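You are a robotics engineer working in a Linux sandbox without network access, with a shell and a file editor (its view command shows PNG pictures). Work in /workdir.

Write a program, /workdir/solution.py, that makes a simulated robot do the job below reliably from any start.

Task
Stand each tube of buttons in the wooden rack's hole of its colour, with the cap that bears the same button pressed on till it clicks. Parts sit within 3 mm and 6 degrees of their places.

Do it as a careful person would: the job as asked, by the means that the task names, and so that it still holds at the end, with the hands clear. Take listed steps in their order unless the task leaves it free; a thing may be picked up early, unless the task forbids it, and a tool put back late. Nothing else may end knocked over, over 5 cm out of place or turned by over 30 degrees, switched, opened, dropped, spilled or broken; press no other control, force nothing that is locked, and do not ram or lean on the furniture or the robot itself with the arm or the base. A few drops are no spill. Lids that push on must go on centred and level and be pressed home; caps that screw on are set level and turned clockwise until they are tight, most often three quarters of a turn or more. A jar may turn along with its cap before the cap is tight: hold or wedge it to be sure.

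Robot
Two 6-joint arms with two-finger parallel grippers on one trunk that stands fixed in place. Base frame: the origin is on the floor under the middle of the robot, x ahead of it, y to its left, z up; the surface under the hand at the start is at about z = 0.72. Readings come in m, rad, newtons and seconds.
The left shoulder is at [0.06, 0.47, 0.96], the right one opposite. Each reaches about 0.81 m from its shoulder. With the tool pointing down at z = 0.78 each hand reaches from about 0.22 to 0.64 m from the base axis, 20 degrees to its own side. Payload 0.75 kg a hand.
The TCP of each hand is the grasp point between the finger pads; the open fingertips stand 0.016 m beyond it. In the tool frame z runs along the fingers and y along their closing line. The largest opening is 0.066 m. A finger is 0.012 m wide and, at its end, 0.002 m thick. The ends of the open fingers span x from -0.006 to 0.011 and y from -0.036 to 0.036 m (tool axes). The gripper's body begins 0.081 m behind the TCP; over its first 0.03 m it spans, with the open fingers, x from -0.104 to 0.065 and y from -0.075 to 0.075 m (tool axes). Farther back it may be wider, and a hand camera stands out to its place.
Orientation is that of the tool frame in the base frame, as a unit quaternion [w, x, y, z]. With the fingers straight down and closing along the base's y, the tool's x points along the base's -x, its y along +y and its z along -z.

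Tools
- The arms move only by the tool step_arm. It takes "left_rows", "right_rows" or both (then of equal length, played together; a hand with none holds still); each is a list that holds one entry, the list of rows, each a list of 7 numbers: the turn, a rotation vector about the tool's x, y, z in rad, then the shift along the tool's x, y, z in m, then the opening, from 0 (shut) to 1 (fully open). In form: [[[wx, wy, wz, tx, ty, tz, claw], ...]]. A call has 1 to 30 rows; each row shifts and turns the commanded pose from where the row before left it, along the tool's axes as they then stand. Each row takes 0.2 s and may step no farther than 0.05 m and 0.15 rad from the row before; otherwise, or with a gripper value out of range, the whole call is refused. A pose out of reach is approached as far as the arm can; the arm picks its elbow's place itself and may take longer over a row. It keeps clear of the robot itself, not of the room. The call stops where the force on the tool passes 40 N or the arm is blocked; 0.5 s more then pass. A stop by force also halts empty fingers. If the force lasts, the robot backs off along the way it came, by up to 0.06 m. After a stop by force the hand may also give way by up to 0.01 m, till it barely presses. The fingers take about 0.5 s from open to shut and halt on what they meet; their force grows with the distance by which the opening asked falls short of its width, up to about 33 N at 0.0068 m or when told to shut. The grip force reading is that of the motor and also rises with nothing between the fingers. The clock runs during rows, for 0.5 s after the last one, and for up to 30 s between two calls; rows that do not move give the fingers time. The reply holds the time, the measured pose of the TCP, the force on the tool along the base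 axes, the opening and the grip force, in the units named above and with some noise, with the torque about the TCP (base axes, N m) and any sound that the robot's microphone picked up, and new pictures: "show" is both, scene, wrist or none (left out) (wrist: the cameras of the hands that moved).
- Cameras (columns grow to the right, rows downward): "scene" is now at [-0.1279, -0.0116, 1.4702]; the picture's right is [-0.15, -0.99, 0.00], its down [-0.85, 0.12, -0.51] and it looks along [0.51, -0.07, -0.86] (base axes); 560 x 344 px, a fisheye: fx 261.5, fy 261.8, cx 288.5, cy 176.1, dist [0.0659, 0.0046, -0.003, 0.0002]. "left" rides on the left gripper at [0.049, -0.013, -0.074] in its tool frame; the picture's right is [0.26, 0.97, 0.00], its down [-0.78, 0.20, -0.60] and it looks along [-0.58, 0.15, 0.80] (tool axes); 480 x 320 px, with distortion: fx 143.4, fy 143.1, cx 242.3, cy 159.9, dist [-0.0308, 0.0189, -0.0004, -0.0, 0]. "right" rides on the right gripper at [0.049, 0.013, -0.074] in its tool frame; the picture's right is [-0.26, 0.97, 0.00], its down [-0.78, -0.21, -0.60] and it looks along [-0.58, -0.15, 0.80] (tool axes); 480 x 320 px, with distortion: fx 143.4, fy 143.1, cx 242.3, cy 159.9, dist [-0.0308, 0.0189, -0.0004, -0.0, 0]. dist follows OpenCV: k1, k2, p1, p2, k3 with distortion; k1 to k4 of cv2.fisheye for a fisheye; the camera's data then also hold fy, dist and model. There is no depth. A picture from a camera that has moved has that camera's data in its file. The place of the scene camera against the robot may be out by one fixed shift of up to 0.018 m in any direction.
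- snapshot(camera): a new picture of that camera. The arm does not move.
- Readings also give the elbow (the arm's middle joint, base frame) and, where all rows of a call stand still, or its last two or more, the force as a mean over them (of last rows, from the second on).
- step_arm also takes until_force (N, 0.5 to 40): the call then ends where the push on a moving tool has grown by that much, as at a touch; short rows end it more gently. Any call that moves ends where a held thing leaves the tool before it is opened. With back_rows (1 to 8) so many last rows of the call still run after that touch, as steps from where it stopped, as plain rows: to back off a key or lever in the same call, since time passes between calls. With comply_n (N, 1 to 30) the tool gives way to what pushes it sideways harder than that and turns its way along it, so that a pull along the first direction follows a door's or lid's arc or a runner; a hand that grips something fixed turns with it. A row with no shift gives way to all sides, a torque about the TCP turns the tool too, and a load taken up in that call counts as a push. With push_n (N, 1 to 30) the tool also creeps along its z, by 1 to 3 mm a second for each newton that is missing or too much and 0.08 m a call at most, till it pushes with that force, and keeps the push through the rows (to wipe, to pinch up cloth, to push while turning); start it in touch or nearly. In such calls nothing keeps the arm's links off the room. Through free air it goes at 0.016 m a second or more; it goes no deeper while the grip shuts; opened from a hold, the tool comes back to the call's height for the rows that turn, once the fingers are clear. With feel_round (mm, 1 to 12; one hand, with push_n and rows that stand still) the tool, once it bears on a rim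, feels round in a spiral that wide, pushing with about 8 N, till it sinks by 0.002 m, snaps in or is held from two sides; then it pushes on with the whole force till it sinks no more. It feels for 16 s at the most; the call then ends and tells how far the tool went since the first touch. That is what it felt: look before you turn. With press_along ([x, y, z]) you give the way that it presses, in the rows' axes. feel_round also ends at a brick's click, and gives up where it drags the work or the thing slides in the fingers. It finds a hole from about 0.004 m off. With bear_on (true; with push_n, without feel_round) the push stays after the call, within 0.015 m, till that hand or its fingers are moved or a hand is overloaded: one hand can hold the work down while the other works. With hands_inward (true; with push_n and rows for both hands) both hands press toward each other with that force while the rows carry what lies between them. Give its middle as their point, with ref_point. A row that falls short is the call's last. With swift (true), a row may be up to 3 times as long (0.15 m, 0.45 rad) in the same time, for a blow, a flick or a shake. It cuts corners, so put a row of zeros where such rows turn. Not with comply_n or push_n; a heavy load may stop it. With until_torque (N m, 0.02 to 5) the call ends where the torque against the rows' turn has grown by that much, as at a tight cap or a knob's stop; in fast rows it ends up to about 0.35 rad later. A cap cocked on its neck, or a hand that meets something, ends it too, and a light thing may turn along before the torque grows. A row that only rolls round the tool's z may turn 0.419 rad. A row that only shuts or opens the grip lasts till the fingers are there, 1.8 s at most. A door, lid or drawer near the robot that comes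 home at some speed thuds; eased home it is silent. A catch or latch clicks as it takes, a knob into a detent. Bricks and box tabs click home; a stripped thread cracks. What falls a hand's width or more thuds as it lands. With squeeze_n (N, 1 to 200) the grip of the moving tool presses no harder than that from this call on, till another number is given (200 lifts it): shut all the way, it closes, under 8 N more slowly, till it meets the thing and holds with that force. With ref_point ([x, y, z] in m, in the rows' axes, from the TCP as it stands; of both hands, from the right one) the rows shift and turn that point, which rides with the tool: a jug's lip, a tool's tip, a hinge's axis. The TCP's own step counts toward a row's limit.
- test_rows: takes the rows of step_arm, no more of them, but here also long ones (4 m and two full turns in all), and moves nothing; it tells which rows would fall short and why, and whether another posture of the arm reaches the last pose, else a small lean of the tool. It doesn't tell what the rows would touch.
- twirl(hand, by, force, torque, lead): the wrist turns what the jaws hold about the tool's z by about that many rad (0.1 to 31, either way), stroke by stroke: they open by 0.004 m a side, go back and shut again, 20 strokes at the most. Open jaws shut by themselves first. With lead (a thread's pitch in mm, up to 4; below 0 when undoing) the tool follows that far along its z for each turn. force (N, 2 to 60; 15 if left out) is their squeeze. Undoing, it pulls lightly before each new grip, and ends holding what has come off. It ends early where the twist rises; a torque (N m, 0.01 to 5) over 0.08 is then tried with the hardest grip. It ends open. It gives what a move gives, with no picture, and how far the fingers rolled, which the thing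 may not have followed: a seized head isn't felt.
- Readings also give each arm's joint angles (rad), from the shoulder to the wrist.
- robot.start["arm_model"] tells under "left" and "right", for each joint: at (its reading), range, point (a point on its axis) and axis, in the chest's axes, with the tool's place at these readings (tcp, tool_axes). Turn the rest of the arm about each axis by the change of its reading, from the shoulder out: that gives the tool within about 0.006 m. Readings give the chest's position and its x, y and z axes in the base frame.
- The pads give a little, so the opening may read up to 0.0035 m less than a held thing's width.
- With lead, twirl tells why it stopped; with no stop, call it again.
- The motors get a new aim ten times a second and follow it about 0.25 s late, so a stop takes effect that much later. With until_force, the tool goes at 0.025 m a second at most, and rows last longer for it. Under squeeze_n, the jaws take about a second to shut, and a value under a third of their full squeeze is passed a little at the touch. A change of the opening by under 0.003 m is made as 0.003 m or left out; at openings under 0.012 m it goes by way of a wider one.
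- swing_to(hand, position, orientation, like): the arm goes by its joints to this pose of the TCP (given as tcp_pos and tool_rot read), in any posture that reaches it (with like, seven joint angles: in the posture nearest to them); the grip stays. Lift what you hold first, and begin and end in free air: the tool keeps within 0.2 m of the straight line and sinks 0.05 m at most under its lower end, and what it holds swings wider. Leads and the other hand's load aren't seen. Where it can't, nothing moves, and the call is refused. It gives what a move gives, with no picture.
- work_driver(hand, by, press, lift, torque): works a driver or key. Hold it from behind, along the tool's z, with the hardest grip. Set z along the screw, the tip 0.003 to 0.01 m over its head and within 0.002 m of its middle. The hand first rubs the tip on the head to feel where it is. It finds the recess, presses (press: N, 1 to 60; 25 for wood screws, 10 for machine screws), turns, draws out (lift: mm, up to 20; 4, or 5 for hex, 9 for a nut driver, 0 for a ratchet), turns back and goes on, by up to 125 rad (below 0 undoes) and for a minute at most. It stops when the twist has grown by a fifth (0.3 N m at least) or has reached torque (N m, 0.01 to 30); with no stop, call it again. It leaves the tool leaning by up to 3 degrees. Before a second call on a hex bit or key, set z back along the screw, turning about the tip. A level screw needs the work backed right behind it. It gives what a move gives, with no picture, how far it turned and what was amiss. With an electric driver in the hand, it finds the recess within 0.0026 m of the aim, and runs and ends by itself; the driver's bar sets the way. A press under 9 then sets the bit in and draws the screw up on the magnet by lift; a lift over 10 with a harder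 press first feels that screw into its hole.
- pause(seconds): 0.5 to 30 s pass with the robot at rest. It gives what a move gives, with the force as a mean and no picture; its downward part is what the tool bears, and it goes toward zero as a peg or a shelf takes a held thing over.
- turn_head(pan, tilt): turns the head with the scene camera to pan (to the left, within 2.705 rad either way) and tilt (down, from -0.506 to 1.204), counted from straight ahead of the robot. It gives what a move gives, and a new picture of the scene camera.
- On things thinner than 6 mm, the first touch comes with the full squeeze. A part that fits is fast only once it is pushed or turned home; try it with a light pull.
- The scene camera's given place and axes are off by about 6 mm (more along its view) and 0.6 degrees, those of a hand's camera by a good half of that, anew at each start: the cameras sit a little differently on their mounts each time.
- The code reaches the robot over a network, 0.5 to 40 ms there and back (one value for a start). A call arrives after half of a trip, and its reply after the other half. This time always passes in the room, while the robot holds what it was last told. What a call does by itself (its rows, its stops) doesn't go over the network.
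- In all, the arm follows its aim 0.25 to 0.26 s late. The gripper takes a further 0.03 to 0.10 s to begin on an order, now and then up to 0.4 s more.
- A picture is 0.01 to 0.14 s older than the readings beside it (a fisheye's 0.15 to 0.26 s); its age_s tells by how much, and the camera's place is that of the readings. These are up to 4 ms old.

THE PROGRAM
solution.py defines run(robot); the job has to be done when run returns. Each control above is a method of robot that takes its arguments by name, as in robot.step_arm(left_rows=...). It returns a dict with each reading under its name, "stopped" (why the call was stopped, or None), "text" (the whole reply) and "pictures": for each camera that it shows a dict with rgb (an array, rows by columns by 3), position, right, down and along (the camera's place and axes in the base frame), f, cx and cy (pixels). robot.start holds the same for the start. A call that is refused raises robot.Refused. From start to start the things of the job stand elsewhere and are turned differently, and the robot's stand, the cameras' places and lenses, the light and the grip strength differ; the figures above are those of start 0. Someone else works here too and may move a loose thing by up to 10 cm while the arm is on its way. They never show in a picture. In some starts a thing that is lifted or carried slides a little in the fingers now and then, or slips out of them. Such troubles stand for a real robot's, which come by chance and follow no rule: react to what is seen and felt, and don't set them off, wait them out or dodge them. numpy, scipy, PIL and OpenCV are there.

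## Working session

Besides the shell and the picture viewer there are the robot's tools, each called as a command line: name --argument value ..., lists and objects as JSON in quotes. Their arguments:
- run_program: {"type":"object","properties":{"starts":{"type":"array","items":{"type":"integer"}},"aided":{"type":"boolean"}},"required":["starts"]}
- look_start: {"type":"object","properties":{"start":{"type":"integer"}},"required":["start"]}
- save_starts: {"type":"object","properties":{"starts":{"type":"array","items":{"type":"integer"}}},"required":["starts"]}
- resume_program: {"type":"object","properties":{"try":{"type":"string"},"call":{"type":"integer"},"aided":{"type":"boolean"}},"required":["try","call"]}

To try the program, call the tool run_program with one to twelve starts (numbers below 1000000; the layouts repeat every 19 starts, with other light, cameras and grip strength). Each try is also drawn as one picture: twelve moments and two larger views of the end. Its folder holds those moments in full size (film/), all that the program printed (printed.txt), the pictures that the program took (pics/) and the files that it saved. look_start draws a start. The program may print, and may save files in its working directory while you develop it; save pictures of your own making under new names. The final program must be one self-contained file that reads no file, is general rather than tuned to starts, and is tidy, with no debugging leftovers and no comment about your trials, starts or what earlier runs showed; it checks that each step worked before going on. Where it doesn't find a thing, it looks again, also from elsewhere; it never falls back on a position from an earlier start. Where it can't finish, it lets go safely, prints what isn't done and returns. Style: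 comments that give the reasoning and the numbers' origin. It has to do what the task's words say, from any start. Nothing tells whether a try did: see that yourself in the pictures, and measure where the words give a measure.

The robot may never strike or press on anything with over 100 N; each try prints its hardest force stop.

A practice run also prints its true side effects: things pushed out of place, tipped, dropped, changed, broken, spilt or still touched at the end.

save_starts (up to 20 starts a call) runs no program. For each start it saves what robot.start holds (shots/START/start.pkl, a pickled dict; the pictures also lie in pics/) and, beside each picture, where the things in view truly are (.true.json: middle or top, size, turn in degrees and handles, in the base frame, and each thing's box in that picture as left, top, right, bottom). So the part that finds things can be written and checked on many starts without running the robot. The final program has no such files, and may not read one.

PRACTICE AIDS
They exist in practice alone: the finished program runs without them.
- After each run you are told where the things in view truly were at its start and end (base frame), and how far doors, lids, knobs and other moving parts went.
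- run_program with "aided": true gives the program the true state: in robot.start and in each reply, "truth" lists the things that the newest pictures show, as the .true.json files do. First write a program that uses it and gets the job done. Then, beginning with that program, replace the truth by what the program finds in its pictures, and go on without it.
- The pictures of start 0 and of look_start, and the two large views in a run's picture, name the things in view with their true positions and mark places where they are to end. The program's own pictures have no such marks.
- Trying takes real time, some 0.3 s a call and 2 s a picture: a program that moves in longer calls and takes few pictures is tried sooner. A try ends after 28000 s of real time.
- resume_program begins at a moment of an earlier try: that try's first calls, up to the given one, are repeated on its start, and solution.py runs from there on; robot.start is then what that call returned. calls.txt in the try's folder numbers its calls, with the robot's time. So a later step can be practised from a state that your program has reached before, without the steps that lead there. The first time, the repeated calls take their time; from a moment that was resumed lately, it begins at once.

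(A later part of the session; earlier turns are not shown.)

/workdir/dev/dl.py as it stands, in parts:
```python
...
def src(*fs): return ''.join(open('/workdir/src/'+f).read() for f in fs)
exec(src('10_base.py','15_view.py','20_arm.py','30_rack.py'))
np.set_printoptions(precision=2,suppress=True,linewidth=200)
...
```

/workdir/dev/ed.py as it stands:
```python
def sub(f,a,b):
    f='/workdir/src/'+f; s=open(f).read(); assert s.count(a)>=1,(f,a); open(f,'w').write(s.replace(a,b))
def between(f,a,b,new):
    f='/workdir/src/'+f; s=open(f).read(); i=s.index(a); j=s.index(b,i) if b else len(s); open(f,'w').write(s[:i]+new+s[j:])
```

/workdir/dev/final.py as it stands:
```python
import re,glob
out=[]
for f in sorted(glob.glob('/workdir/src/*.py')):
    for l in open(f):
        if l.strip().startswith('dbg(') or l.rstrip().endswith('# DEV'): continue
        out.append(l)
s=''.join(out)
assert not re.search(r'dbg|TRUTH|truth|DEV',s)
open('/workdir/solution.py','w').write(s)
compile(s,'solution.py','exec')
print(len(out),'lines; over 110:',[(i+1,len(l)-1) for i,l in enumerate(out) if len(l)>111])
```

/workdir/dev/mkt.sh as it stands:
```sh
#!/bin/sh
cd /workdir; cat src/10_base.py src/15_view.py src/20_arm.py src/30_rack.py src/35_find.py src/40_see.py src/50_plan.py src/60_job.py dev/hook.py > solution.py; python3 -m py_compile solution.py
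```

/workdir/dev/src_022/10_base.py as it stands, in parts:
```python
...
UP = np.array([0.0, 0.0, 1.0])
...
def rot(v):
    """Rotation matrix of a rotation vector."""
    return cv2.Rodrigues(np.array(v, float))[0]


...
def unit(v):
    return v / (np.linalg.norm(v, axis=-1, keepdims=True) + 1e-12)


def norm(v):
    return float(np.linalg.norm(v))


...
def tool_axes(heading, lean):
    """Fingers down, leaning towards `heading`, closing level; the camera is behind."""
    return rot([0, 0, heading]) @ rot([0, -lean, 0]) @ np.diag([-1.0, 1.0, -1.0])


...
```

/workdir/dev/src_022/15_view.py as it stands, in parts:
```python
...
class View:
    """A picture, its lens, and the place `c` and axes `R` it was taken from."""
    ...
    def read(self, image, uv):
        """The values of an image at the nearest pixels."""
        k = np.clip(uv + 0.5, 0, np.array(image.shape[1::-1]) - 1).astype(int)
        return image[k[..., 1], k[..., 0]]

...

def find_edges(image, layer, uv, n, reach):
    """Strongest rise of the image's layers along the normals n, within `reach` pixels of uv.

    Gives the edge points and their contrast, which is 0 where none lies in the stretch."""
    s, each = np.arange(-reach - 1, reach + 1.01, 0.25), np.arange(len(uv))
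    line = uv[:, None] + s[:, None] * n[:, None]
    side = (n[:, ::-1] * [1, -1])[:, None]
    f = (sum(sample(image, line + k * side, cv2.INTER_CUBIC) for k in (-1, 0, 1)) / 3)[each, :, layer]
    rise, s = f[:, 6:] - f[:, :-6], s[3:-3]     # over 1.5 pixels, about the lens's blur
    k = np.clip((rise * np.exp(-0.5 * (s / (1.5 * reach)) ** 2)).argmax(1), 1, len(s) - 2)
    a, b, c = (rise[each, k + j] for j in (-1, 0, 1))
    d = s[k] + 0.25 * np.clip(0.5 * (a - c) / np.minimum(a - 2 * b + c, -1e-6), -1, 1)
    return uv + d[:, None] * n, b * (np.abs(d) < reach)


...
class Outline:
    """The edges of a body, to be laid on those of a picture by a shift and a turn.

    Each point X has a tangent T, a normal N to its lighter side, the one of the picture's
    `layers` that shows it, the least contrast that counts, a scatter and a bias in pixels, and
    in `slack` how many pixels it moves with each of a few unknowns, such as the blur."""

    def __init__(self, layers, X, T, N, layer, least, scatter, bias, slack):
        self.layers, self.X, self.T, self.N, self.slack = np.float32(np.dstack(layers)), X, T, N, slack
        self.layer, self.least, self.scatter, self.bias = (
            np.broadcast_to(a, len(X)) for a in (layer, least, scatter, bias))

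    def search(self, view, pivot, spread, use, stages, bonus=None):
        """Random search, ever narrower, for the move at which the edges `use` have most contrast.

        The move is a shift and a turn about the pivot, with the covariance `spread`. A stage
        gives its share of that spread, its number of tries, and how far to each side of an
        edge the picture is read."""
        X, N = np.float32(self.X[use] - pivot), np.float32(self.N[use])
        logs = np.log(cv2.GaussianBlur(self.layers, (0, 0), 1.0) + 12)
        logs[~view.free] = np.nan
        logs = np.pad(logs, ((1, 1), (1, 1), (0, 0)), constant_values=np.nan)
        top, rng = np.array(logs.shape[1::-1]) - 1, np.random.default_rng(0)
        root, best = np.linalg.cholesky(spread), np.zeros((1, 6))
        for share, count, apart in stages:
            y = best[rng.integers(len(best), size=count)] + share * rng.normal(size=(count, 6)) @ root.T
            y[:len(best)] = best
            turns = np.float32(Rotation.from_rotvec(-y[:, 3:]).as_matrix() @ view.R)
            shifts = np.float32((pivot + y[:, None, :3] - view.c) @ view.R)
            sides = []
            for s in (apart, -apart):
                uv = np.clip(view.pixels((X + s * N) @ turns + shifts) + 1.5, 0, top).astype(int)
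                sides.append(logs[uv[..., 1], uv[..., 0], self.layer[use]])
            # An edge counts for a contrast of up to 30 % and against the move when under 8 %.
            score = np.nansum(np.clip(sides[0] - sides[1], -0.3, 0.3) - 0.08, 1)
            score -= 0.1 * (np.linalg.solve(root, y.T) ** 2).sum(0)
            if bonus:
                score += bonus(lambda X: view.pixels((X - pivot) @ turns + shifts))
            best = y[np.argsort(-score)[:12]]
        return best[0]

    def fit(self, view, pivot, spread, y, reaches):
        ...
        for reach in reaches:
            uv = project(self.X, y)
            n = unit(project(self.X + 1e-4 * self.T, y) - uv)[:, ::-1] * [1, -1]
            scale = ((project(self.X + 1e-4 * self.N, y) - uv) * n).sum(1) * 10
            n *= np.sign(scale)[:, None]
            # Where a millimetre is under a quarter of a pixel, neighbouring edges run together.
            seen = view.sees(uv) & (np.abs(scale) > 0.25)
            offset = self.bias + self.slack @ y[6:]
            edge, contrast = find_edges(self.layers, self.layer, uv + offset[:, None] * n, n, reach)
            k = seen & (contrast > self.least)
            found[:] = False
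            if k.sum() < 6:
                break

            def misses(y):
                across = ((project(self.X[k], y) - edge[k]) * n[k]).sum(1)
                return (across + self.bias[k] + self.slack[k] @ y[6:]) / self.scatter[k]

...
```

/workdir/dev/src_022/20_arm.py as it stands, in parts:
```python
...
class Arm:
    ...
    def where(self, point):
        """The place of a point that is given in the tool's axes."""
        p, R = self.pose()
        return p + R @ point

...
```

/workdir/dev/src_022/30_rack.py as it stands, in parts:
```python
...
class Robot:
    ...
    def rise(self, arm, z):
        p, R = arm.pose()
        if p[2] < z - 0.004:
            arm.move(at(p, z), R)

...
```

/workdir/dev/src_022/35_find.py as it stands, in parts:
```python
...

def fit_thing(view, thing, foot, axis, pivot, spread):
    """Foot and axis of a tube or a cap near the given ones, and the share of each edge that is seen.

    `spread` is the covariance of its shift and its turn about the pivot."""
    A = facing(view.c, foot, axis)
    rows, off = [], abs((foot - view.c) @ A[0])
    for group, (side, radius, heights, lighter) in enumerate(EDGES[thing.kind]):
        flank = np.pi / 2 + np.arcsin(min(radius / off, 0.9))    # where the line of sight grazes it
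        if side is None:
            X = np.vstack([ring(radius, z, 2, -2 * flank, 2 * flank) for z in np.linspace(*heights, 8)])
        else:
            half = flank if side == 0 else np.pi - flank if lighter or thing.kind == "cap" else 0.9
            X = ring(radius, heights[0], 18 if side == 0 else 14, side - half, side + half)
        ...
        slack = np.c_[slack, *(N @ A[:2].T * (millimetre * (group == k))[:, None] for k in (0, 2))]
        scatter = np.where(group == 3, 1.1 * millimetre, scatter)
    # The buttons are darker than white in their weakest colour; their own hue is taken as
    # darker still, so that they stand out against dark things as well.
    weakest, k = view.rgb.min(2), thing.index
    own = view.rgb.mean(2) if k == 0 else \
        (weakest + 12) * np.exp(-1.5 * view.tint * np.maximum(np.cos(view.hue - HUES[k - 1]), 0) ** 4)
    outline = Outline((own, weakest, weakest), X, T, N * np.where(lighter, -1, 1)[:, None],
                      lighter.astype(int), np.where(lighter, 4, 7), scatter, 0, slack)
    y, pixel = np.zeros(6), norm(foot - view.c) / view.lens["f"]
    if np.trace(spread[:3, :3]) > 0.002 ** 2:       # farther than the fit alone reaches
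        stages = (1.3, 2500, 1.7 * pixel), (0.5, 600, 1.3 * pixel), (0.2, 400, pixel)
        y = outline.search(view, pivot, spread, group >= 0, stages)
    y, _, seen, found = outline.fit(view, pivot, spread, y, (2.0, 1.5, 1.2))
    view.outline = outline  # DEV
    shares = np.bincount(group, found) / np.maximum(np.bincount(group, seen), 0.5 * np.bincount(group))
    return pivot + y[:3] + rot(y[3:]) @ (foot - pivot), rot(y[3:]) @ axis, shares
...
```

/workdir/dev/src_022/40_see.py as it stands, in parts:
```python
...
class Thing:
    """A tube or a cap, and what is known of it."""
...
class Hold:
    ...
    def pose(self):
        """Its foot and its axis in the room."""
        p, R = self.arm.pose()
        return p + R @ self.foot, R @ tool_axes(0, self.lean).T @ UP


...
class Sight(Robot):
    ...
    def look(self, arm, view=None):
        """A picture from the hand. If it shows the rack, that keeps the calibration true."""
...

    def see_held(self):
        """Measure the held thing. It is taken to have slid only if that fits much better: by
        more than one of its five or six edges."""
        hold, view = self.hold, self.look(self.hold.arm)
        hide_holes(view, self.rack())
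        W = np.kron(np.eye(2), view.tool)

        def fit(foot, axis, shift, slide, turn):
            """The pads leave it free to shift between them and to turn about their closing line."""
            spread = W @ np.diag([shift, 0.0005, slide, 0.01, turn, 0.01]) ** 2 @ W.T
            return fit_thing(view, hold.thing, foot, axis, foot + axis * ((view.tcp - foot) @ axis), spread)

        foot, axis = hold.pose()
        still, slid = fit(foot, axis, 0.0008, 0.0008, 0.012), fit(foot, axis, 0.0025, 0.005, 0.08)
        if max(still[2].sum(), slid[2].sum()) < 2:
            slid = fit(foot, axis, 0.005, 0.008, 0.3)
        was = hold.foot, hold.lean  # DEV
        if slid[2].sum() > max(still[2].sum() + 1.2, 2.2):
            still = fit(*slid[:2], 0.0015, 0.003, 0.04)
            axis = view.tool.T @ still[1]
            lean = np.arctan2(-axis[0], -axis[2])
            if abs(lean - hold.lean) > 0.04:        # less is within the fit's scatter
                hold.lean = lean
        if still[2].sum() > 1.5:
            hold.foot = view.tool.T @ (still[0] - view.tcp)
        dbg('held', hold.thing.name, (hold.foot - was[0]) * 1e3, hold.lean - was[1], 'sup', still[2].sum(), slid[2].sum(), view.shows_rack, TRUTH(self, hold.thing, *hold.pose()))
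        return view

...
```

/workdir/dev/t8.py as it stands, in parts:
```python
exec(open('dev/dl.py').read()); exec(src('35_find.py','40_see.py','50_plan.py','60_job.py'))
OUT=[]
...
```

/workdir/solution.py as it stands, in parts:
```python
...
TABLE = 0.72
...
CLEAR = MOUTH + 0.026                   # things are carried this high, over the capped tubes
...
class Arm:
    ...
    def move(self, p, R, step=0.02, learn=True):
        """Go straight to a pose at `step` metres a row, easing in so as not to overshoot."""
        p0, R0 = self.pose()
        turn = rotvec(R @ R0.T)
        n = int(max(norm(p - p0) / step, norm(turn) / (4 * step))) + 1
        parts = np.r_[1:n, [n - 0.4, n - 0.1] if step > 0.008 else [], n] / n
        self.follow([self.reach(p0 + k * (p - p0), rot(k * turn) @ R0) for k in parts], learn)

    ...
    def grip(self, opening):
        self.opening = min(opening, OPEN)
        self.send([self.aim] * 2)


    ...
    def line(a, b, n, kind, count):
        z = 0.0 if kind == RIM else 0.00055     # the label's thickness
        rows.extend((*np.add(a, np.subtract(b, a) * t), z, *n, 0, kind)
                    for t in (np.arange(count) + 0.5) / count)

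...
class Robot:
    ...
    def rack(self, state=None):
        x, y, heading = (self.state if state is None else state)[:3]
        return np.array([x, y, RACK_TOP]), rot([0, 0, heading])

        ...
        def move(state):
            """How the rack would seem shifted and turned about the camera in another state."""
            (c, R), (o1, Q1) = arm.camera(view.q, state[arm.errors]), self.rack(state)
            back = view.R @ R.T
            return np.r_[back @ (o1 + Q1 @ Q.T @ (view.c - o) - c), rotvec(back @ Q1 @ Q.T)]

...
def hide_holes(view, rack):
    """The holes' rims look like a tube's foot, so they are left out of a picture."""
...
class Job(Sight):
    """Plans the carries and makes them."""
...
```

```bash
cd /workdir && cat > /tmp/e.py <<'E'
import sys; sys.path.insert(0,'dev')
from ed import *
between('15_view.py','def find_edges','    s, each =','''def find_edges(image, layer, uv, n, reach, either=False):
    """Strongest rise of the image's layers along the normals n, within `reach` pixels of uv; for
    the points `either`, a fall will do as well.

    Gives the edge points and their contrast, which is 0 where none lies in the stretch."""
''')
sub('15_view.py','''    k = np.clip((rise * np.exp''','''    rise = np.where(either, np.abs(rise.T), rise.T).T
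    k = np.clip((rise * np.exp''')
between('15_view.py','    Each point X has a tangent','    def search','''    Each point X has a tangent T, a normal N to its lighter side (unless `either` side may be the
    lighter), the one of the picture's `layers` that shows it, the least contrast that counts, a
    scatter and a bias in pixels, and in `slack` how many pixels it moves with each of a few
    unknowns, such as the blur."""

    def __init__(self, layers, X, T, N, layer, least, scatter, bias, slack, either=False):
        self.layers, self.X, self.T, self.N, self.slack = np.float32(np.dstack(layers)), X, T, N, slack
        self.layer, self.least, self.scatter, self.bias, self.either = (
            np.broadcast_to(a, len(X)) for a in (layer, least, scatter, bias, either))

''')
sub('15_view.py','''            score = np.nansum(np.clip(sides[0] - sides[1], -0.3, 0.3) - 0.08, 1)
''','''            contrast = np.clip(sides[0] - sides[1], -0.3, 0.3)
            score = np.nansum(np.where(self.either[use], np.abs(contrast), contrast) - 0.08, 1)
''')
sub('15_view.py','''            edge, contrast = find_edges(self.layers, self.layer, uv + offset[:, None] * n, n, reach)
''','''            uv = uv + offset[:, None] * n
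            edge, contrast = find_edges(self.layers, self.layer, uv, n, reach, self.either)
''')
sub('35_find.py','def fit_thing(view, thing, foot, axis, pivot, spread):','def fit_thing(view, thing, foot, axis, pivot, spread, shaded=False):')
sub('35_find.py','''turn about the pivot."""
    A = facing''','''turn about the pivot. White parts are the
    lighter side of their edges, unless they are `shaded`, as by the hand that holds them."""
    A = facing''')
sub('35_find.py','np.where(lighter, 4, 7), scatter, 0, slack)','np.where(lighter, 4, 7), scatter, 0, slack, lighter & shaded)')
E
python3 /tmp/e.py; cat > dev/eh.py <<'E'
import sys,pickle,glob,numpy as np
src=''.join(open(f).read() for f in sorted(glob.glob('/workdir/src/*.py')))
G={'__name__':'m'}; exec(compile(src,'s','exec'),G); globals().update({k:v for k,v in G.items() if k[0]!='_'})
def load(kind):
    D=[d for f in sorted(glob.glob('/workdir/dev/held_022*.pkl')) for d in pickle.load(open(f,'rb')) if d['kind']==kind and d['T'] is not None]
    return D
def mk(d):
    v=View(d['lens']); v.c,v.R,v.tcp,v.tool=d['c'],d['R'],d['tcp'],d['tool']; v.free=np.unpackbits(d['free']).reshape(320,480)>0
    v.tint,v.hue=np.float32(d['tint']),np.float32(d['hue']); return v
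def variant(view,thing,foot0,lean0,shaded=False,margin=1.2,least=2.2,wide=2,ahead=0,sx=0.0025,sz=0.005,keep=False):
    W=np.kron(np.eye(2),view.tool)
    def fit(foot,axis,shift,slide,turn):
        spread=W@np.diag([shift,0.0005,slide,0.01,turn,0.01])**2@W.T
        return fit_thing(view,thing,foot,axis,foot+axis*((view.tcp-foot)@axis),spread,shaded)
    foot,axis=view.tcp+view.tool@foot0,view.tool@tool_axes(0,lean0).T@UP
    still,slid=fit(foot,axis,0.0008,0.0008,0.012),fit(foot-ahead*UP,axis,sx,sz,0.08)
    if max(still[2].sum(),slid[2].sum())<wide: slid=fit(foot,axis,0.005,0.008,0.3)
    lean=lean0
    if slid[2].sum()>max(still[2].sum()+margin,least):
        again=fit(*slid[:2],0.0015,0.003,0.04)
        if not keep or again[2].sum()>still[2].sum()+margin/2:
            still=again; a=view.tool.T@still[1]; l=np.arctan2(-a[0],-a[2])
            if abs(l-lean0)>0.04: lean=l
    return (view.tool.T@(still[0]-view.tcp) if still[2].sum()>1.5 else foot0),lean,still[2].sum()
def evaluate(kind,variants,step=1):
    D=load(kind); thing=Thing('red',kind)
    good=[d for d in D if norm(d['after'][0]-d['before'][0])<0.0015 and d['after'][1]==d['before'][1] and norm(d['T'])<0.003][::step]
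    hard=[d for d in D if (d['run'],d['i']) in (('022_start3023',342),('022_start2417',587))]
    for name,kw in variants.items():
        rng=np.random.default_rng(1); A=[];B=[];S=[];LB=[]
        for d in good:
            v=mk(d); thing.index=d['index']; f,l=d['before']
            g,l1,s=variant(v,thing,f,l,**kw); A.append(norm(g-f)); S.append(s)
            down=np.array([np.sin(l),0,np.cos(l)]); w=rng.random(); way=unit(w*down+(1-w)*UP+[rng.normal()*0.2,0,0])
            dl=rng.normal()*0.05; f1=f-way*rng.uniform(0.003,0.007 if kind=='cap' else 0.011)
            g,l1,s=variant(v,thing,rot([0,dl,0])@f1,l+dl,**kw); e=v.tool@(g-f); B.append(norm(e[:2])); LB.append(abs(e[2]))
        A,B,LB=np.array(A)*1e3,np.array(B)*1e3,np.array(LB)*1e3
        H=[]
        for d in hard:
            thing.index=d['index']; g,l1,s=variant(mk(d),thing,*d['before'],**kw); H.append(np.round((g-d['before'][0])*1e3,1).tolist()+[round(l1-d['before'][1],2),round(s,1)])
        print(f"{name:14} n{len(A)} sup {np.median(S):.1f}/{np.percentile(S,5):.1f} still: rms {np.sqrt((A**2).mean()):.2f} >2:{(A>2).sum()} | slid xy med {np.median(B):.2f} >2:{(B>2).sum()} >3.5:{(B>3.5).sum()} z>3:{(LB>3).sum()}",H,flush=True)
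E
export OMP_NUM_THREADS=1 OPENBLAS_NUM_THREADS=1
(cd dev; python3 -c "
from eh import *
evaluate('cap',{'old':{},'shaded':dict(shaded=True),'sh ahead':dict(shaded=True,ahead=0.003,sx=0.002,sz=0.0035)})" > /tmp/a.txt 2>&1 &) ; cd dev; python3 -c "
from eh import *
evaluate('cap',{'sh m.8':dict(shaded=True,margin=0.8),'sh ahead m.8':dict(shaded=True,margin=0.8,ahead=0.003,sx=0.002,sz=0.0035),'ahead':dict(ahead=0.003,sx=0.002,sz=0.0035)})"; sleep 15; cat /tmp/a.txt
```

```text
sh m.8         n381 sup 3.6/2.8 still: rms 0.44 >2:1 | slid xy med 0.36 >2:16 >3.5:2 z>3:11 [[1.2, -0.1, 3.2, np.float64(-0.06), np.float64(3.8)], [-0.1, -0.1, 0.2, np.float64(0.0), np.float64(4.1)]]
sh ahead m.8   n381 sup 3.6/2.8 still: rms 0.44 >2:1 | slid xy med 0.36 >2:19 >3.5:4 z>3:13 [[1.2, -0.1, 3.2, np.float64(-0.06), np.float64(3.9)], [-0.1, -0.1, 0.2, np.float64(0.0), np.float64(4.1)]]
ahead          n381 sup 2.8/1.9 still: rms 0.39 >2:0 | slid xy med 0.55 >2:53 >3.5:14 z>3:68 [[4.6, 0.7, -2.1, np.float64(0.0), np.float64(3.0)], [0.0, 0.0, 0.0, np.float64(0.0), np.float64(1.5)]]
old            n381 sup 2.8/1.9 still: rms 0.39 >2:0 | slid xy med 0.56 >2:54 >3.5:15 z>3:63 [[4.8, 0.7, -2.4, np.float64(0.0), np.float64(2.8)], [3.9, 0.5, -4.9, np.float64(0.12), np.float64(1.9)]]
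shaded         n381 sup 3.6/2.8 still: rms 0.44 >2:1 | slid xy med 0.38 >2:23 >3.5:5 z>3:28 [[1.2, -0.1, 3.2, np.float64(-0.06), np.float64(3.8)], [-0.1, -0.1, 0.2, np.float64(0.0), np.float64(4.1)]]
sh ahead       n381 sup 3.6/2.8 still: rms 0.44 >2:1 | slid xy med 0.37 >2:25 >3.5:6 z>3:29 [[1.2, -0.1, 3.2, np.float64(-0.06), np.float64(3.9)], [-0.1, -0.1, 0.2, np.float64(0.0), np.float64(4.1)]]
```

```bash
cd /workdir/dev && sed -i 's/def evaluate(kind,variants,step=1):/def evaluate(kind,variants,step=1,turn=0.05):/; s/dl=rng.normal()\*0.05/dl=rng.normal()*turn/; s/H.append(.*$/H.append(np.round((g-d["before"][0])*1e3).tolist())/' eh.py && export OMP_NUM_THREADS=1 OPENBLAS_NUM_THREADS=1
(python3 -c "
from eh import *
evaluate('tube',{'T old':{},'T m.8':dict(margin=0.8),'T shaded':dict(shaded=True),'T sh m.8':dict(shaded=True,margin=0.8),'T sh m.8 w3':dict(shaded=True,margin=0.8,wide=3,least=2.8)})" > /tmp/a.txt 2>&1 &) ; python3 -c "
from eh import *
evaluate('cap',{'m.6':dict(shaded=True,margin=0.6),'m.8 w3':dict(shaded=True,margin=0.8,wide=3,least=2.8)})
evaluate('cap',{'big old':{},'big m.8':dict(shaded=True,margin=0.8),'big m.8 w3':dict(shaded=True,margin=0.8,wide=3,least=2.8)},2,0.25)"; sleep 45; cat /tmp/a.txt
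```

```text
m.6            n381 sup 3.6/2.8 still: rms 0.50 >2:2 | slid xy med 0.35 >2:14 >3.5:2 z>3:7 [[1.0, -0.0, 3.0], [-0.0, -0.0, 0.0]]
m.8 w3         n381 sup 3.6/2.8 still: rms 0.44 >2:1 | slid xy med 0.36 >2:19 >3.5:1 z>3:21 [[1.0, -0.0, 3.0], [-0.0, -0.0, 0.0]]
big old        n191 sup 2.8/2.0 still: rms 0.41 >2:0 | slid xy med 0.74 >2:44 >3.5:29 z>3:56 [[5.0, 1.0, -2.0], [4.0, 0.0, -5.0]]
big m.8        n191 sup 3.5/2.7 still: rms 0.47 >2:1 | slid xy med 0.43 >2:18 >3.5:11 z>3:17 [[1.0, -0.0, 3.0], [-0.0, -0.0, 0.0]]
big m.8 w3     n191 sup 3.5/2.7 still: rms 0.47 >2:1 | slid xy med 0.42 >2:17 >3.5:10 z>3:25 [[1.0, -0.0, 3.0], [-0.0, -0.0, 0.0]]
T old          n359 sup 4.7/2.9 still: rms 0.53 >2:0 | slid xy med 0.56 >2:44 >3.5:16 z>3:69 []
T m.8          n359 sup 4.7/3.0 still: rms 0.80 >2:3 | slid xy med 0.52 >2:31 >3.5:12 z>3:35 []
T shaded       n359 sup 4.8/3.2 still: rms 0.52 >2:0 | slid xy med 0.74 >2:94 >3.5:47 z>3:97 []
```

```bash
cd /workdir && cat > /tmp/e.py <<'E'
import sys; sys.path.insert(0,'dev')
from ed import *
between('40_see.py','    def see_held','        foot, axis = hold.pose()','''    def see_held(self):
        """Measure the held thing. It is taken to have slid only if that fits much better: by
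        about one of a cap's five edges, or a little more of a tube's six, which are fainter."""
        hold, view = self.hold, self.look(self.hold.arm)
        hide_holes(view, self.rack())
        W, cap = np.kron(np.eye(2), view.tool), hold.thing.kind == "cap"

        def fit(foot, axis, shift, slide, turn):
            """The pads leave it free to shift between them and to turn about their closing line."""
            spread = W @ np.diag([shift, 0.0005, slide, 0.01, turn, 0.01]) ** 2 @ W.T
            pivot = foot + axis * ((view.tcp - foot) @ axis)
            return fit_thing(view, hold.thing, foot, axis, pivot, spread, shaded=cap)

''')
sub('40_see.py','max(still[2].sum() + 1.2, 2.2)','max(still[2].sum() + (0.8 if cap else 1.2), 2.2)')
E
python3 /tmp/e.py && python3 dev/final.py && cp solution.py dev/final_023.py
```

```text
1736 lines; over 110: []
```

run_program --starts '[40001,40102,40203,40304,40405,40506,40607,40708,40809,40910]'

```text
start 40001: the program ran to its end; ended at 752 s after 603 calls; force stops 0; side effects: none; picture: runs/023_start40001/film.png
truly, at the start (base frame, m): tube rack middle [0.395, 0.12, 0.742], turned -90.0 degrees; black button tube middle [0.314, 0.213, 0.76], turned -62.0 degrees; blue button tube middle [0.324, 0.411, 0.76], turned -45.0 degrees; green button tube middle [0.302, 0.518, 0.76], turned 151.0 degrees; yellow button tube middle [0.389, 0.572, 0.76], turned -46.0 degrees; orange button tube middle [0.259, 0.103, 0.76], turned -50.0 degrees; red button tube middle [0.282, 0.281, 0.76], turned -111.0 degrees; pink button tube middle [0.479, 0.216, 0.76], turned 85.0 degrees; black button cap middle [0.417, -0.245, 0.728], turned -30.0 degrees; blue button cap middle [0.296, -0.098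, 0.728], turned 95.0 degrees; green button cap middle [0.41, -0.137, 0.728], turned 106.0 degrees; yellow button cap middle [0.223, 0.22, 0.728], turned -22.0 degrees; orange button cap middle [0.264, -0.196, 0.728], turned -129.0 degrees; red button cap middle [0.333, -0.285, 0.728], turned 98.0 degrees; pink button cap middle [0.273, 0.015, 0.728], turned 110.0 degrees; sorting tub middle [0.535, 0.47, 0.74], turned -6.0 degrees
truly, at the end (base frame, m): tube rack middle [0.395, 0.12, 0.742], turned -90.0 degrees; black button tube middle [0.405, 0.276, 0.774], turned -45.0 degrees; blue button tube middle [0.405, 0.224, 0.774], turned -99.0 degrees; green button tube middle [0.405, 0.172, 0.774], turned 68.0 degrees; yellow button tube middle [0.405, 0.121, 0.774], turned -124.0 degrees; orange button tube middle [0.405, 0.067, 0.774], turned -38.0 degrees; red button tube middle [0.404, 0.017, 0.774], turned -76.0 degrees; pink button tube middle [0.404, -0.036, 0.774], turned 16.0 degrees; black button cap middle [0.405, 0.276, 0.812], turned 54.0 degrees; blue button cap middle [0.405, 0.224, 0.812], turned 97.0 degrees; green button cap middle [0.405, 0.172, 0.812], turned 168.0 degrees; yellow button cap middle [0.405, 0.121, 0.812], turned 80.0 degrees; orange button cap middle [0.405, 0.067, 0.812], turned -155.0 degrees; red button cap middle [0.404, 0.017, 0.812], turned -137.0 degrees; pink button cap middle [0.404, -0.036, 0.812], turned 65.0 degrees; sorting tub middle [0.535, 0.47, 0.74], turned -6.0 degrees
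truly, parts that move: scale tare button slides from 0 (shut) to 2 (open) mm: -0 at the start, -0 to -0 on the way, -0 at the end
all seven tubes stand capped in their holes

start 40102: the program ran to its end; ended at 685 s after 550 calls; force stops 0; side effects: none; picture: runs/023_start40102/film.png
truly, at the start (base frame, m): tube rack middle [0.495, -0.08, 0.742], turned -90.0 degrees; black button tube middle [0.418, -0.068, 0.76], turned -72.0 degrees; blue button tube middle [0.519, 0.238, 0.76], turned -157.0 degrees; green button tube middle [0.461, 0.208, 0.76], turned 170.0 degrees; yellow button tube middle [0.354, 0.2, 0.76], turned 137.0 degrees; orange button tube middle [0.336, 0.11, 0.76], turned -30.0 degrees; red button tube middle [0.361, -0.003, 0.76], turned -109.0 degrees; pink button tube middle [0.572, -0.044, 0.76], turned -160.0 degrees; black button cap middle [0.32, -0.433, 0.728], turned 165.0 degrees; blue button cap middle [0.587, -0.457, 0.728], turned 156.0 degrees; green button cap middle [0.445, -0.471, 0.728], turned 13.0 degrees; yellow button cap middle [0.429, -0.327, 0.728], turned -78.0 degrees; orange button cap middle [0.383, -0.232, 0.728], turned 130.0 degrees; red button cap middle [0.37, -0.355, 0.728], turned -89.0 degrees; pink button cap middle [0.501, -0.321, 0.728], turned 58.0 degrees; thread spool middle [0.57, -0.31, 0.741], turned -90.0 degrees
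truly, at the end (base frame, m): tube rack middle [0.495, -0.08, 0.742], turned -90.0 degrees; black button tube middle [0.504, 0.075, 0.774], turned -103.0 degrees; blue button tube middle [0.505, 0.023, 0.774], turned -130.0 degrees; green button tube middle [0.505, -0.029, 0.774], turned -159.0 degrees; yellow button tube middle [0.504, -0.08, 0.774], turned -157.0 degrees; orange button tube middle [0.505, -0.132, 0.774], turned -117.0 degrees; red button tube middle [0.504, -0.184, 0.774], turned -88.0 degrees; pink button tube middle [0.504, -0.235, 0.774], turned 144.0 degrees; black button cap middle [0.504, 0.075, 0.812], turned -130.0 degrees; blue button cap middle [0.505, 0.023, 0.812], turned 173.0 degrees; green button cap middle [0.505, -0.029, 0.812], turned 146.0 degrees; yellow button cap middle [0.504, -0.08, 0.812], turned 33.0 degrees; orange button cap middle [0.505, -0.132, 0.812], turned 116.0 degrees; red button cap middle [0.504, -0.184, 0.812], turned -46.0 degrees; pink button cap middle [0.504, -0.235, 0.812], turned 52.0 degrees; thread spool middle [0.585, -0.37, 0.741], turned -90.0 degrees
truly, parts that move: scale tare button slides from 0 (shut) to 2 (open) mm: -0 at the start, -0 to -0 on the way, -0 at the end
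the yellow tube is 0.005 m from where it was
the green cap is not where it was
all seven tubes stand capped in their holes

start 40203: the program ran to its end; ended at 710 s after 575 calls; force stops 0; side effects: none; picture: runs/023_start40203/film.png
truly, at the start (base frame, m): tube rack middle [0.452, 0.045, 0.742], turned -91.0 degrees; black button tube middle [0.288, 0.232, 0.76], turned 121.0 degrees; blue button tube middle [0.394, 0.355, 0.76], turned -82.0 degrees; green button tube middle [0.447, 0.347, 0.76], turned -63.0 degrees; yellow button tube middle [0.374, 0.451, 0.76], turned 111.0 degrees; orange button tube middle [0.37, 0.287, 0.76], turned 169.0 degrees; red button tube middle [0.361, 0.008, 0.76], turned 77.0 degrees; pink button tube middle [0.437, 0.277, 0.76], turned -58.0 degrees; black button cap middle [0.515, -0.373, 0.728], turned 30.0 degrees; blue button cap middle [0.357, 0.082, 0.728], turned 65.0 degrees; green button cap middle [0.336, -0.283, 0.728], turned -14.0 degrees; yellow button cap middle [0.296, 0.148, 0.728], turned 18.0 degrees; orange button cap middle [0.448, -0.205, 0.728], turned 31.0 degrees; red button cap middle [0.41, -0.277, 0.728], turned -146.0 degrees; pink button cap middle [0.363, -0.208, 0.728], turned 50.0 degrees; thread spool middle [0.52, -0.21, 0.741], turned -90.0 degrees
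truly, at the end (base frame, m): tube rack middle [0.452, 0.045, 0.742], turned -91.0 degrees; black button tube middle [0.466, 0.201, 0.774], turned 104.0 degrees; blue button tube middle [0.465, 0.148, 0.774], turned -116.0 degrees; green button tube middle [0.464, 0.097, 0.774], turned -118.0 degrees; yellow button tube middle [0.463, 0.044, 0.774], turned 112.0 degrees; orange button tube middle [0.461, -0.007, 0.774], turned -152.0 degrees; red button tube middle [0.46, -0.059, 0.774], turned 65.0 degrees; pink button tube middle [0.458, -0.112, 0.774], turned -85.0 degrees; black button cap middle [0.466, 0.201, 0.812], turned 82.0 degrees; blue button cap middle [0.465, 0.148, 0.812], turned 64.0 degrees; green button cap middle [0.464, 0.097, 0.812], turned 5.0 degrees; yellow button cap middle [0.463, 0.044, 0.812], turned 86.0 degrees; orange button cap middle [0.461, -0.007, 0.812], turned 30.0 degrees; red button cap middle [0.46, -0.059, 0.812], turned -175.0 degrees; pink button cap middle [0.458, -0.112, 0.812], turned 50.0 degrees; thread spool middle [0.535, -0.27, 0.741], turned -90.0 degrees
truly, parts that move: scale tare button slides from 0 (shut) to 2 (open) mm: -0 at the start, -0 to -0 on the way, -0 at the end
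all seven tubes stand capped in their holes

start 40304: the program ran to its end; ended at 772 s after 607 calls; force stops 0; side effects: none; picture: runs/023_start40304/film.png
truly, at the start (base frame, m): tube rack middle [0.538, 0.017, 0.742], turned -89.0 degrees; black button tube middle [0.45, 0.294, 0.76], turned 61.0 degrees; blue button tube middle [0.38, 0.387, 0.76], turned -13.0 degrees; green button tube middle [0.363, -0.13, 0.76], turned 11.0 degrees; yellow button tube middle [0.428, 0.152, 0.76], turned 109.0 degrees; orange button tube middle [0.466, 0.351, 0.76], turned 176.0 degrees; red button tube middle [0.364, -0.075, 0.76], turned 85.0 degrees; pink button tube middle [0.557, 0.387, 0.76], turned -162.0 degrees; black button cap middle [0.381, -0.294, 0.728], turned 23.0 degrees; blue button cap middle [0.419, 0.007, 0.728], turned -159.0 degrees; green button cap middle [0.606, -0.336, 0.728], turned 178.0 degrees; yellow button cap middle [0.429, -0.069, 0.728], turned -96.0 degrees; orange button cap middle [0.469, -0.342, 0.728], turned 101.0 degrees; red button cap middle [0.531, -0.222, 0.728], turned -150.0 degrees; pink button cap middle [0.467, -0.25, 0.728], turned 101.0 degrees
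truly, at the end (base frame, m): tube rack middle [0.538, 0.017, 0.742], turned -89.0 degrees; black button tube middle [0.544, 0.173, 0.774], turned 10.0 degrees; blue button tube middle [0.546, 0.121, 0.774], turned -139.0 degrees; green button tube middle [0.547, 0.07, 0.774], turned 48.0 degrees; yellow button tube middle [0.548, 0.018, 0.774], turned 63.0 degrees; orange button tube middle [0.549, -0.035, 0.774], turned 98.0 degrees; red button tube middle [0.55, -0.087, 0.774], turned 26.0 degrees; pink button tube middle [0.552, -0.139, 0.774], turned 167.0 degrees; black button cap middle [0.544, 0.173, 0.812], turned -20.0 degrees; blue button cap middle [0.546, 0.121, 0.812], turned -157.0 degrees; green button cap middle [0.547, 0.07, 0.812], turned -159.0 degrees; yellow button cap middle [0.548, 0.018, 0.812], turned -98.0 degrees; orange button cap middle [0.549, -0.035, 0.812], turned -145.0 degrees; red button cap middle [0.55, -0.087, 0.812], turned -155.0 degrees; pink button cap middle [0.552, -0.139, 0.812], turned 166.0 degrees; thread spool middle [0.635, -0.27, 0.741], turned -90.0 degrees
truly, parts that move: scale tare button slides from 0 (shut) to 2 (open) mm: -0 at the start, -0 to -0 on the way, -0 at the end
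all seven tubes stand capped in their holes

start 40405: the program ran to its end; ended at 636 s after 525 calls; force stops 0; side effects: none; picture: runs/023_start40405/film.png
truly, at the start (base frame, m): tube rack middle [0.391, 0.121, 0.742], turned -89.0 degrees; black button tube middle [0.243, 0.288, 0.76], turned 67.0 degrees; blue button tube middle [0.362, 0.483, 0.76], turned 31.0 degrees; green button tube middle [0.3, 0.297, 0.76], turned -130.0 degrees; yellow button tube middle [0.393, 0.544, 0.76], turned 122.0 degrees; orange button tube middle [0.306, 0.355, 0.76], turned 177.0 degrees; red button tube middle [0.308, 0.126, 0.76], turned 131.0 degrees; pink button tube middle [0.247, 0.356, 0.76], turned -88.0 degrees; black button cap middle [0.244, 0.086, 0.728], turned -68.0 degrees; blue button cap middle [0.27, 0.203, 0.728], turned 37.0 degrees; green button cap middle [0.47, -0.008, 0.728], turned -96.0 degrees; yellow button cap middle [0.304, -0.088, 0.728], turned -42.0 degrees; orange button cap middle [0.236, -0.168, 0.728], turned 38.0 degrees; red button cap middle [0.28, -0.011, 0.728], turned 103.0 degrees; pink button cap middle [0.292, -0.236, 0.728], turned 20.0 degrees; sorting tub lid middle [0.535, 0.325, 0.723], turned -6.0 degrees
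truly, at the end (base frame, m): tube rack middle [0.391, 0.121, 0.742], turned -89.0 degrees; black button tube middle [0.397, 0.276, 0.774], turned 38.0 degrees; blue button tube middle [0.398, 0.225, 0.774], turned -8.0 degrees; green button tube middle [0.399, 0.174, 0.774], turned -135.0 degrees; yellow button tube middle [0.4, 0.12, 0.774], turned 62.0 degrees; orange button tube middle [0.401, 0.069, 0.774], turned 138.0 degrees; red button tube middle [0.403, 0.017, 0.774], turned 147.0 degrees; pink button tube middle [0.404, -0.035, 0.774], turned -53.0 degrees; black button cap middle [0.397, 0.276, 0.812], turned 27.0 degrees; blue button cap middle [0.398, 0.225, 0.812], turned 82.0 degrees; green button cap middle [0.399, 0.174, 0.812], turned -61.0 degrees; yellow button cap middle [0.4, 0.12, 0.812], turned -52.0 degrees; orange button cap middle [0.401, 0.069, 0.812], turned -24.0 degrees; red button cap middle [0.403, 0.017, 0.812], turned 131.0 degrees; pink button cap middle [0.404, -0.035, 0.812], turned -49.0 degrees; sorting tub middle [0.535, 0.47, 0.74], turned -6.0 degrees
truly, parts that move: scale tare button slides from 0 (shut) to 2 (open) mm: -0 at the start, -0 to -0 on the way, -0 at the end
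all seven tubes stand capped in their holes

start 40506: the program ran to its end; ended at 749 s after 595 calls; force stops 0; side effects: none; picture: runs/023_start40506/film.png
truly, at the start (base frame, m): tube rack middle [0.534, 0.036, 0.742], turned -91.0 degrees; black button tube middle [0.451, 0.203, 0.76], turned 169.0 degrees; blue button tube middle [0.507, 0.438, 0.76], turned -10.0 degrees; green button tube middle [0.632, 0.1, 0.76], turned 168.0 degrees; yellow button tube middle [0.505, 0.361, 0.76], turned -90.0 degrees; orange button tube middle [0.423, 0.291, 0.76], turned -121.0 degrees; red button tube middle [0.412, 0.081, 0.76], turned 35.0 degrees; pink button tube middle [0.598, 0.363, 0.76], turned 92.0 degrees; black button cap middle [0.384, -0.159, 0.728], turned -90.0 degrees; blue button cap middle [0.424, -0.3, 0.728], turned -172.0 degrees; green button cap middle [0.447, -0.151, 0.728], turned 147.0 degrees; yellow button cap middle [0.378, 0.005, 0.728], turned 147.0 degrees; orange button cap middle [0.563, -0.257, 0.728], turned 111.0 degrees; red button cap middle [0.494, -0.345, 0.728], turned 126.0 degrees; pink button cap middle [0.442, -0.01, 0.728], turned -167.0 degrees; thread spool middle [0.62, -0.21, 0.741], turned -90.0 degrees
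truly, at the end (base frame, m): tube rack middle [0.534, 0.036, 0.742], turned -91.0 degrees; black button tube middle [0.547, 0.191, 0.774], turned 172.0 degrees; blue button tube middle [0.546, 0.139, 0.774], turned -129.0 degrees; green button tube middle [0.544, 0.087, 0.774], turned 105.0 degrees; yellow button tube middle [0.543, 0.035, 0.774], turned -148.0 degrees; orange button tube middle [0.542, -0.017, 0.774], turned 176.0 degrees; red button tube middle [0.541, -0.069, 0.774], turned -14.0 degrees; pink button tube middle [0.54, -0.121, 0.774], turned 63.0 degrees; black button cap middle [0.547, 0.191, 0.812], turned -18.0 degrees; blue button cap middle [0.546, 0.139, 0.812], turned -167.0 degrees; green button cap middle [0.544, 0.087, 0.812], turned 148.0 degrees; yellow button cap middle [0.543, 0.035, 0.812], turned 176.0 degrees; orange button cap middle [0.542, -0.017, 0.812], turned 101.0 degrees; red button cap middle [0.541, -0.069, 0.812], turned -120.0 degrees; pink button cap middle [0.54, -0.121, 0.812], turned 178.0 degrees; thread spool middle [0.635, -0.27, 0.741], turned -90.0 degrees
truly, parts that move: scale tare button slides from 0 (shut) to 2 (open) mm: -0 at the start, -0 to -0 on the way, -0 at the end
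the black cap is not where it was
all seven tubes stand capped in their holes

start 40607: the program ran to its end; ended at 785 s after 615 calls; force stops 0; side effects: none; picture: runs/023_start40607/film.png
truly, at the start (base frame, m): tube rack middle [0.506, -0.015, 0.742], turned -93.0 degrees; black button tube middle [0.55, 0.279, 0.76], turned 31.0 degrees; blue button tube middle [0.48, 0.327, 0.76], turned 173.0 degrees; green button tube middle [0.32, 0.013, 0.76], turned 63.0 degrees; yellow button tube middle [0.334, 0.295, 0.76], turned 10.0 degrees; orange button tube middle [0.394, -0.084, 0.76], turned -139.0 degrees; red button tube middle [0.482, 0.264, 0.76], turned 136.0 degrees; pink button tube middle [0.466, 0.397, 0.76], turned -171.0 degrees; black button cap middle [0.427, -0.347, 0.728], turned -36.0 degrees; blue button cap middle [0.466, -0.416, 0.728], turned -50.0 degrees; green button cap middle [0.345, -0.404, 0.728], turned -51.0 degrees; yellow button cap middle [0.352, 0.116, 0.728], turned -52.0 degrees; orange button cap middle [0.432, -0.265, 0.728], turned 50.0 degrees; red button cap middle [0.37, -0.179, 0.728], turned -38.0 degrees; pink button cap middle [0.329, -0.258, 0.728], turned -137.0 degrees; thread spool middle [0.57, -0.26, 0.741], turned -90.0 degrees
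truly, at the end (base frame, m): tube rack middle [0.506, -0.015, 0.742], turned -93.0 degrees; black button tube middle [0.524, 0.139, 0.774], turned 17.0 degrees; blue button tube middle [0.522, 0.088, 0.774], turned 154.0 degrees; green button tube middle [0.519, 0.035, 0.774], turned 35.0 degrees; yellow button tube middle [0.515, -0.017, 0.774], turned 101.0 degrees; orange button tube middle [0.513, -0.069, 0.774], turned -116.0 degrees; red button tube middle [0.51, -0.119, 0.774], turned 95.0 degrees; pink button tube middle [0.508, -0.172, 0.774], turned 112.0 degrees; black button cap middle [0.524, 0.139, 0.812], turned 15.0 degrees; blue button cap middle [0.522, 0.088, 0.812], turned -24.0 degrees; green button cap middle [0.519, 0.035, 0.812], turned -61.0 degrees; yellow button cap middle [0.515, -0.017, 0.812], turned -56.0 degrees; orange button cap middle [0.513, -0.069, 0.812], turned 32.0 degrees; red button cap middle [0.51, -0.119, 0.812], turned -73.0 degrees; pink button cap middle [0.508, -0.172, 0.812], turned -110.0 degrees; thread spool middle [0.585, -0.32, 0.741], turned -90.0 degrees
truly, parts that move: scale tare button slides from 0 (shut) to 2 (open) mm: -0 at the start, -0 to -0 on the way, -0 at the end
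the blue cap is not where it was
all seven tubes stand capped in their holes

start 40708: the program ran to its end; ended at 757 s after 574 calls; force stops 0; side effects: none; picture: runs/023_start40708/film.png
truly, at the start (base frame, m): tube rack middle [0.394, -0.096, 0.742], turned -90.0 degrees; black button tube middle [0.221, -0.076, 0.76], turned -50.0 degrees; blue button tube middle [0.254, 0.1, 0.76], turned -168.0 degrees; green button tube middle [0.252, 0.153, 0.76], turned -161.0 degrees; yellow button tube middle [0.394, 0.261, 0.76], turned -124.0 degrees; orange button tube middle [0.232, 0.257, 0.76], turned 156.0 degrees; red button tube middle [0.414, 0.184, 0.76], turned -171.0 degrees; pink button tube middle [0.48, -0.008, 0.76], turned 175.0 degrees; black button cap middle [0.458, -0.446, 0.728], turned 24.0 degrees; blue button cap middle [0.225, 0.001, 0.728], turned -175.0 degrees; green button cap middle [0.243, -0.216, 0.728], turned 3.0 degrees; yellow button cap middle [0.381, -0.366, 0.728], turned -92.0 degrees; orange button cap middle [0.26, -0.155, 0.728], turned 144.0 degrees; red button cap middle [0.318, -0.383, 0.728], turned 32.0 degrees; pink button cap middle [0.29, -0.014, 0.728], turned -136.0 degrees; sorting tub lid middle [0.535, 0.125, 0.723], turned -6.0 degrees
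truly, at the end (base frame, m): tube rack middle [0.394, -0.096, 0.742], turned -90.0 degrees; black button tube middle [0.404, 0.059, 0.774], turned -15.0 degrees; blue button tube middle [0.404, 0.007, 0.774], turned 145.0 degrees; green button tube middle [0.404, -0.045, 0.774], turned -125.0 degrees; yellow button tube middle [0.405, -0.096, 0.774], turned 118.0 degrees; orange button tube middle [0.403, -0.148, 0.774], turned 116.0 degrees; red button tube middle [0.403, -0.2, 0.774], turned 165.0 degrees; pink button tube middle [0.403, -0.252, 0.774], turned -156.0 degrees; black button cap middle [0.404, 0.059, 0.812], turned 33.0 degrees; blue button cap middle [0.404, 0.007, 0.812], turned 78.0 degrees; green button cap middle [0.404, -0.045, 0.812], turned -61.0 degrees; yellow button cap middle [0.405, -0.096, 0.812], turned -32.0 degrees; orange button cap middle [0.403, -0.148, 0.812], turned -155.0 degrees; red button cap middle [0.403, -0.2, 0.812], turned 82.0 degrees; pink button cap middle [0.403, -0.252, 0.812], turned -166.0 degrees; thread spool middle [0.485, -0.37, 0.741], turned -90.0 degrees
truly, parts that move: scale tare button slides from 0 (shut) to 2 (open) mm: -0 at the start, -0 to -0 on the way, -0 at the end
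all seven tubes stand capped in their holes

start 40809: the program ran to its end; ended at 614 s after 518 calls; force stops 0; side effects: none; picture: runs/023_start40809/film.png
truly, at the start (base frame, m): tube rack middle [0.429, 0.044, 0.742], turned -88.0 degrees; black button tube middle [0.275, 0.062, 0.76], turned 97.0 degrees; blue button tube middle [0.297, 0.124, 0.76], turned 58.0 degrees; green button tube middle [0.348, -0.056, 0.76], turned 13.0 degrees; yellow button tube middle [0.284, 0.224, 0.76], turned -129.0 degrees; orange button tube middle [0.497, 0.302, 0.76], turned 86.0 degrees; red button tube middle [0.399, 0.41, 0.76], turned 124.0 degrees; pink button tube middle [0.414, 0.298, 0.76], turned -166.0 degrees; black button cap middle [0.288, -0.131, 0.728], turned -30.0 degrees; blue button cap middle [0.288, -0.015, 0.728], turned -165.0 degrees; green button cap middle [0.433, -0.27, 0.728], turned -67.0 degrees; yellow button cap middle [0.325, -0.265, 0.728], turned -161.0 degrees; orange button cap middle [0.45, -0.2, 0.728], turned 82.0 degrees; red button cap middle [0.407, -0.344, 0.728], turned -108.0 degrees; pink button cap middle [0.262, -0.215, 0.728], turned -86.0 degrees; thread spool middle [0.52, -0.21, 0.741], turned -90.0 degrees
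truly, at the end (base frame, m): tube rack middle [0.429, 0.044, 0.742], turned -88.0 degrees; black button tube middle [0.435, 0.2, 0.774], turned 125.0 degrees; blue button tube middle [0.436, 0.148, 0.774], turned 43.0 degrees; green button tube middle [0.438, 0.096, 0.774], turned 2.0 degrees; yellow button tube middle [0.439, 0.043, 0.774], turned -95.0 degrees; orange button tube middle [0.441, -0.007, 0.774], turned 101.0 degrees; red button tube middle [0.442, -0.059, 0.774], turned 110.0 degrees; pink button tube middle [0.443, -0.111, 0.774], turned 132.0 degrees; black button cap middle [0.435, 0.2, 0.812], turned -27.0 degrees; blue button cap middle [0.436, 0.148, 0.812], turned -138.0 degrees; green button cap middle [0.438, 0.096, 0.812], turned -98.0 degrees; yellow button cap middle [0.439, 0.043, 0.812], turned 154.0 degrees; orange button cap middle [0.441, -0.007, 0.812], turned 112.0 degrees; red button cap middle [0.442, -0.059, 0.812], turned -156.0 degrees; pink button cap middle [0.443, -0.111, 0.812], turned -34.0 degrees; thread spool middle [0.535, -0.27, 0.741], turned -90.0 degrees
truly, parts that move: scale tare button slides from 0 (shut) to 2 (open) mm: -0 at the start, -0 to -0 on the way, -0 at the end
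all seven tubes stand capped in their holes

start 40910: the program ran to its end; ended at 814 s after 631 calls; force stops 0; side effects: none; picture: runs/023_start40910/film.png
truly, at the start (base frame, m): tube rack middle [0.56, -0.078, 0.742], turned -94.0 degrees; black button tube middle [0.463, 0.099, 0.76], turned -22.0 degrees; blue button tube middle [0.41, 0.064, 0.76], turned -99.0 degrees; green button tube middle [0.445, 0.006, 0.76], turned 167.0 degrees; yellow button tube middle [0.471, 0.308, 0.76], turned 16.0 degrees; orange button tube middle [0.588, 0.161, 0.76], turned -64.0 degrees; red button tube middle [0.407, 0.167, 0.76], turned -32.0 degrees; pink button tube middle [0.464, 0.227, 0.76], turned -116.0 degrees; black button cap middle [0.43, -0.397, 0.728], turned 9.0 degrees; blue button cap middle [0.378, -0.039, 0.728], turned -147.0 degrees; green button cap middle [0.539, -0.391, 0.728], turned -140.0 degrees; yellow button cap middle [0.401, -0.192, 0.728], turned 2.0 degrees; orange button cap middle [0.462, -0.329, 0.728], turned -179.0 degrees; red button cap middle [0.493, -0.467, 0.728], turned 124.0 degrees; pink button cap middle [0.431, -0.253, 0.728], turned -170.0 degrees; thread spool middle [0.62, -0.31, 0.741], turned -90.0 degrees
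truly, at the end (base frame, m): tube rack middle [0.56, -0.078, 0.742], turned -94.0 degrees; black button tube middle [0.581, 0.077, 0.774], turned 45.0 degrees; blue button tube middle [0.577, 0.026, 0.774], turned -106.0 degrees; green button tube middle [0.574, -0.027, 0.774], turned 125.0 degrees; yellow button tube middle [0.57, -0.078, 0.774], turned -118.0 degrees; orange button tube middle [0.566, -0.13, 0.774], turned -113.0 degrees; red button tube middle [0.562, -0.183, 0.774], turned -44.0 degrees; pink button tube middle [0.557, -0.234, 0.774], turned 172.0 degrees; black button cap middle [0.581, 0.077, 0.812], turned 2.0 degrees; blue button cap middle [0.577, 0.026, 0.812], turned -145.0 degrees; green button cap middle [0.574, -0.027, 0.812], turned -123.0 degrees; yellow button cap middle [0.57, -0.078, 0.812], turned -30.0 degrees; orange button cap middle [0.566, -0.13, 0.812], turned 165.0 degrees; red button cap middle [0.562, -0.183, 0.812], turned 138.0 degrees; pink button cap middle [0.557, -0.234, 0.812], turned 171.0 degrees; thread spool middle [0.635, -0.37, 0.741], turned -90.0 degrees
truly, parts that move: scale tare button slides from 0 (shut) to 2 (open) mm: -0 at the start, -0 to -0 on the way, -0 at the end
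the blue cap is not where it was
all seven tubes stand capped in their holes
```

```bash
cd /workdir && cp -r src dev/src_023 && cat > dev/drop.py <<'E'


_hover, _count = Job.hover, {"tube": 0, "cap": 0}
def _dropping(self, hold, place, z, tilt=0.04):
    kind = hold.thing.kind
    if not hasattr(hold, "counted"):
        hold.counted = True; _count[kind] += 1
        if (kind, _count[kind]) in (("tube", 5), ("cap", 3), ("cap", 6)):
            arm = hold.arm
            if _count[kind] != 6:
                p, R = arm.pose(); arm.move(p - (CLEAR - TABLE - 0.03) * UP, R)
            print("DROP", hold.thing.name, np.round(arm.where(hold.foot), 3))
            arm.grip(0.05); arm.opening = 0
    return _hover(self, hold, place, z, tilt)
Job.hover = _dropping
E
sh dev/mkt.sh && cat dev/drop.py >> solution.py
```

```text
(no output)
```

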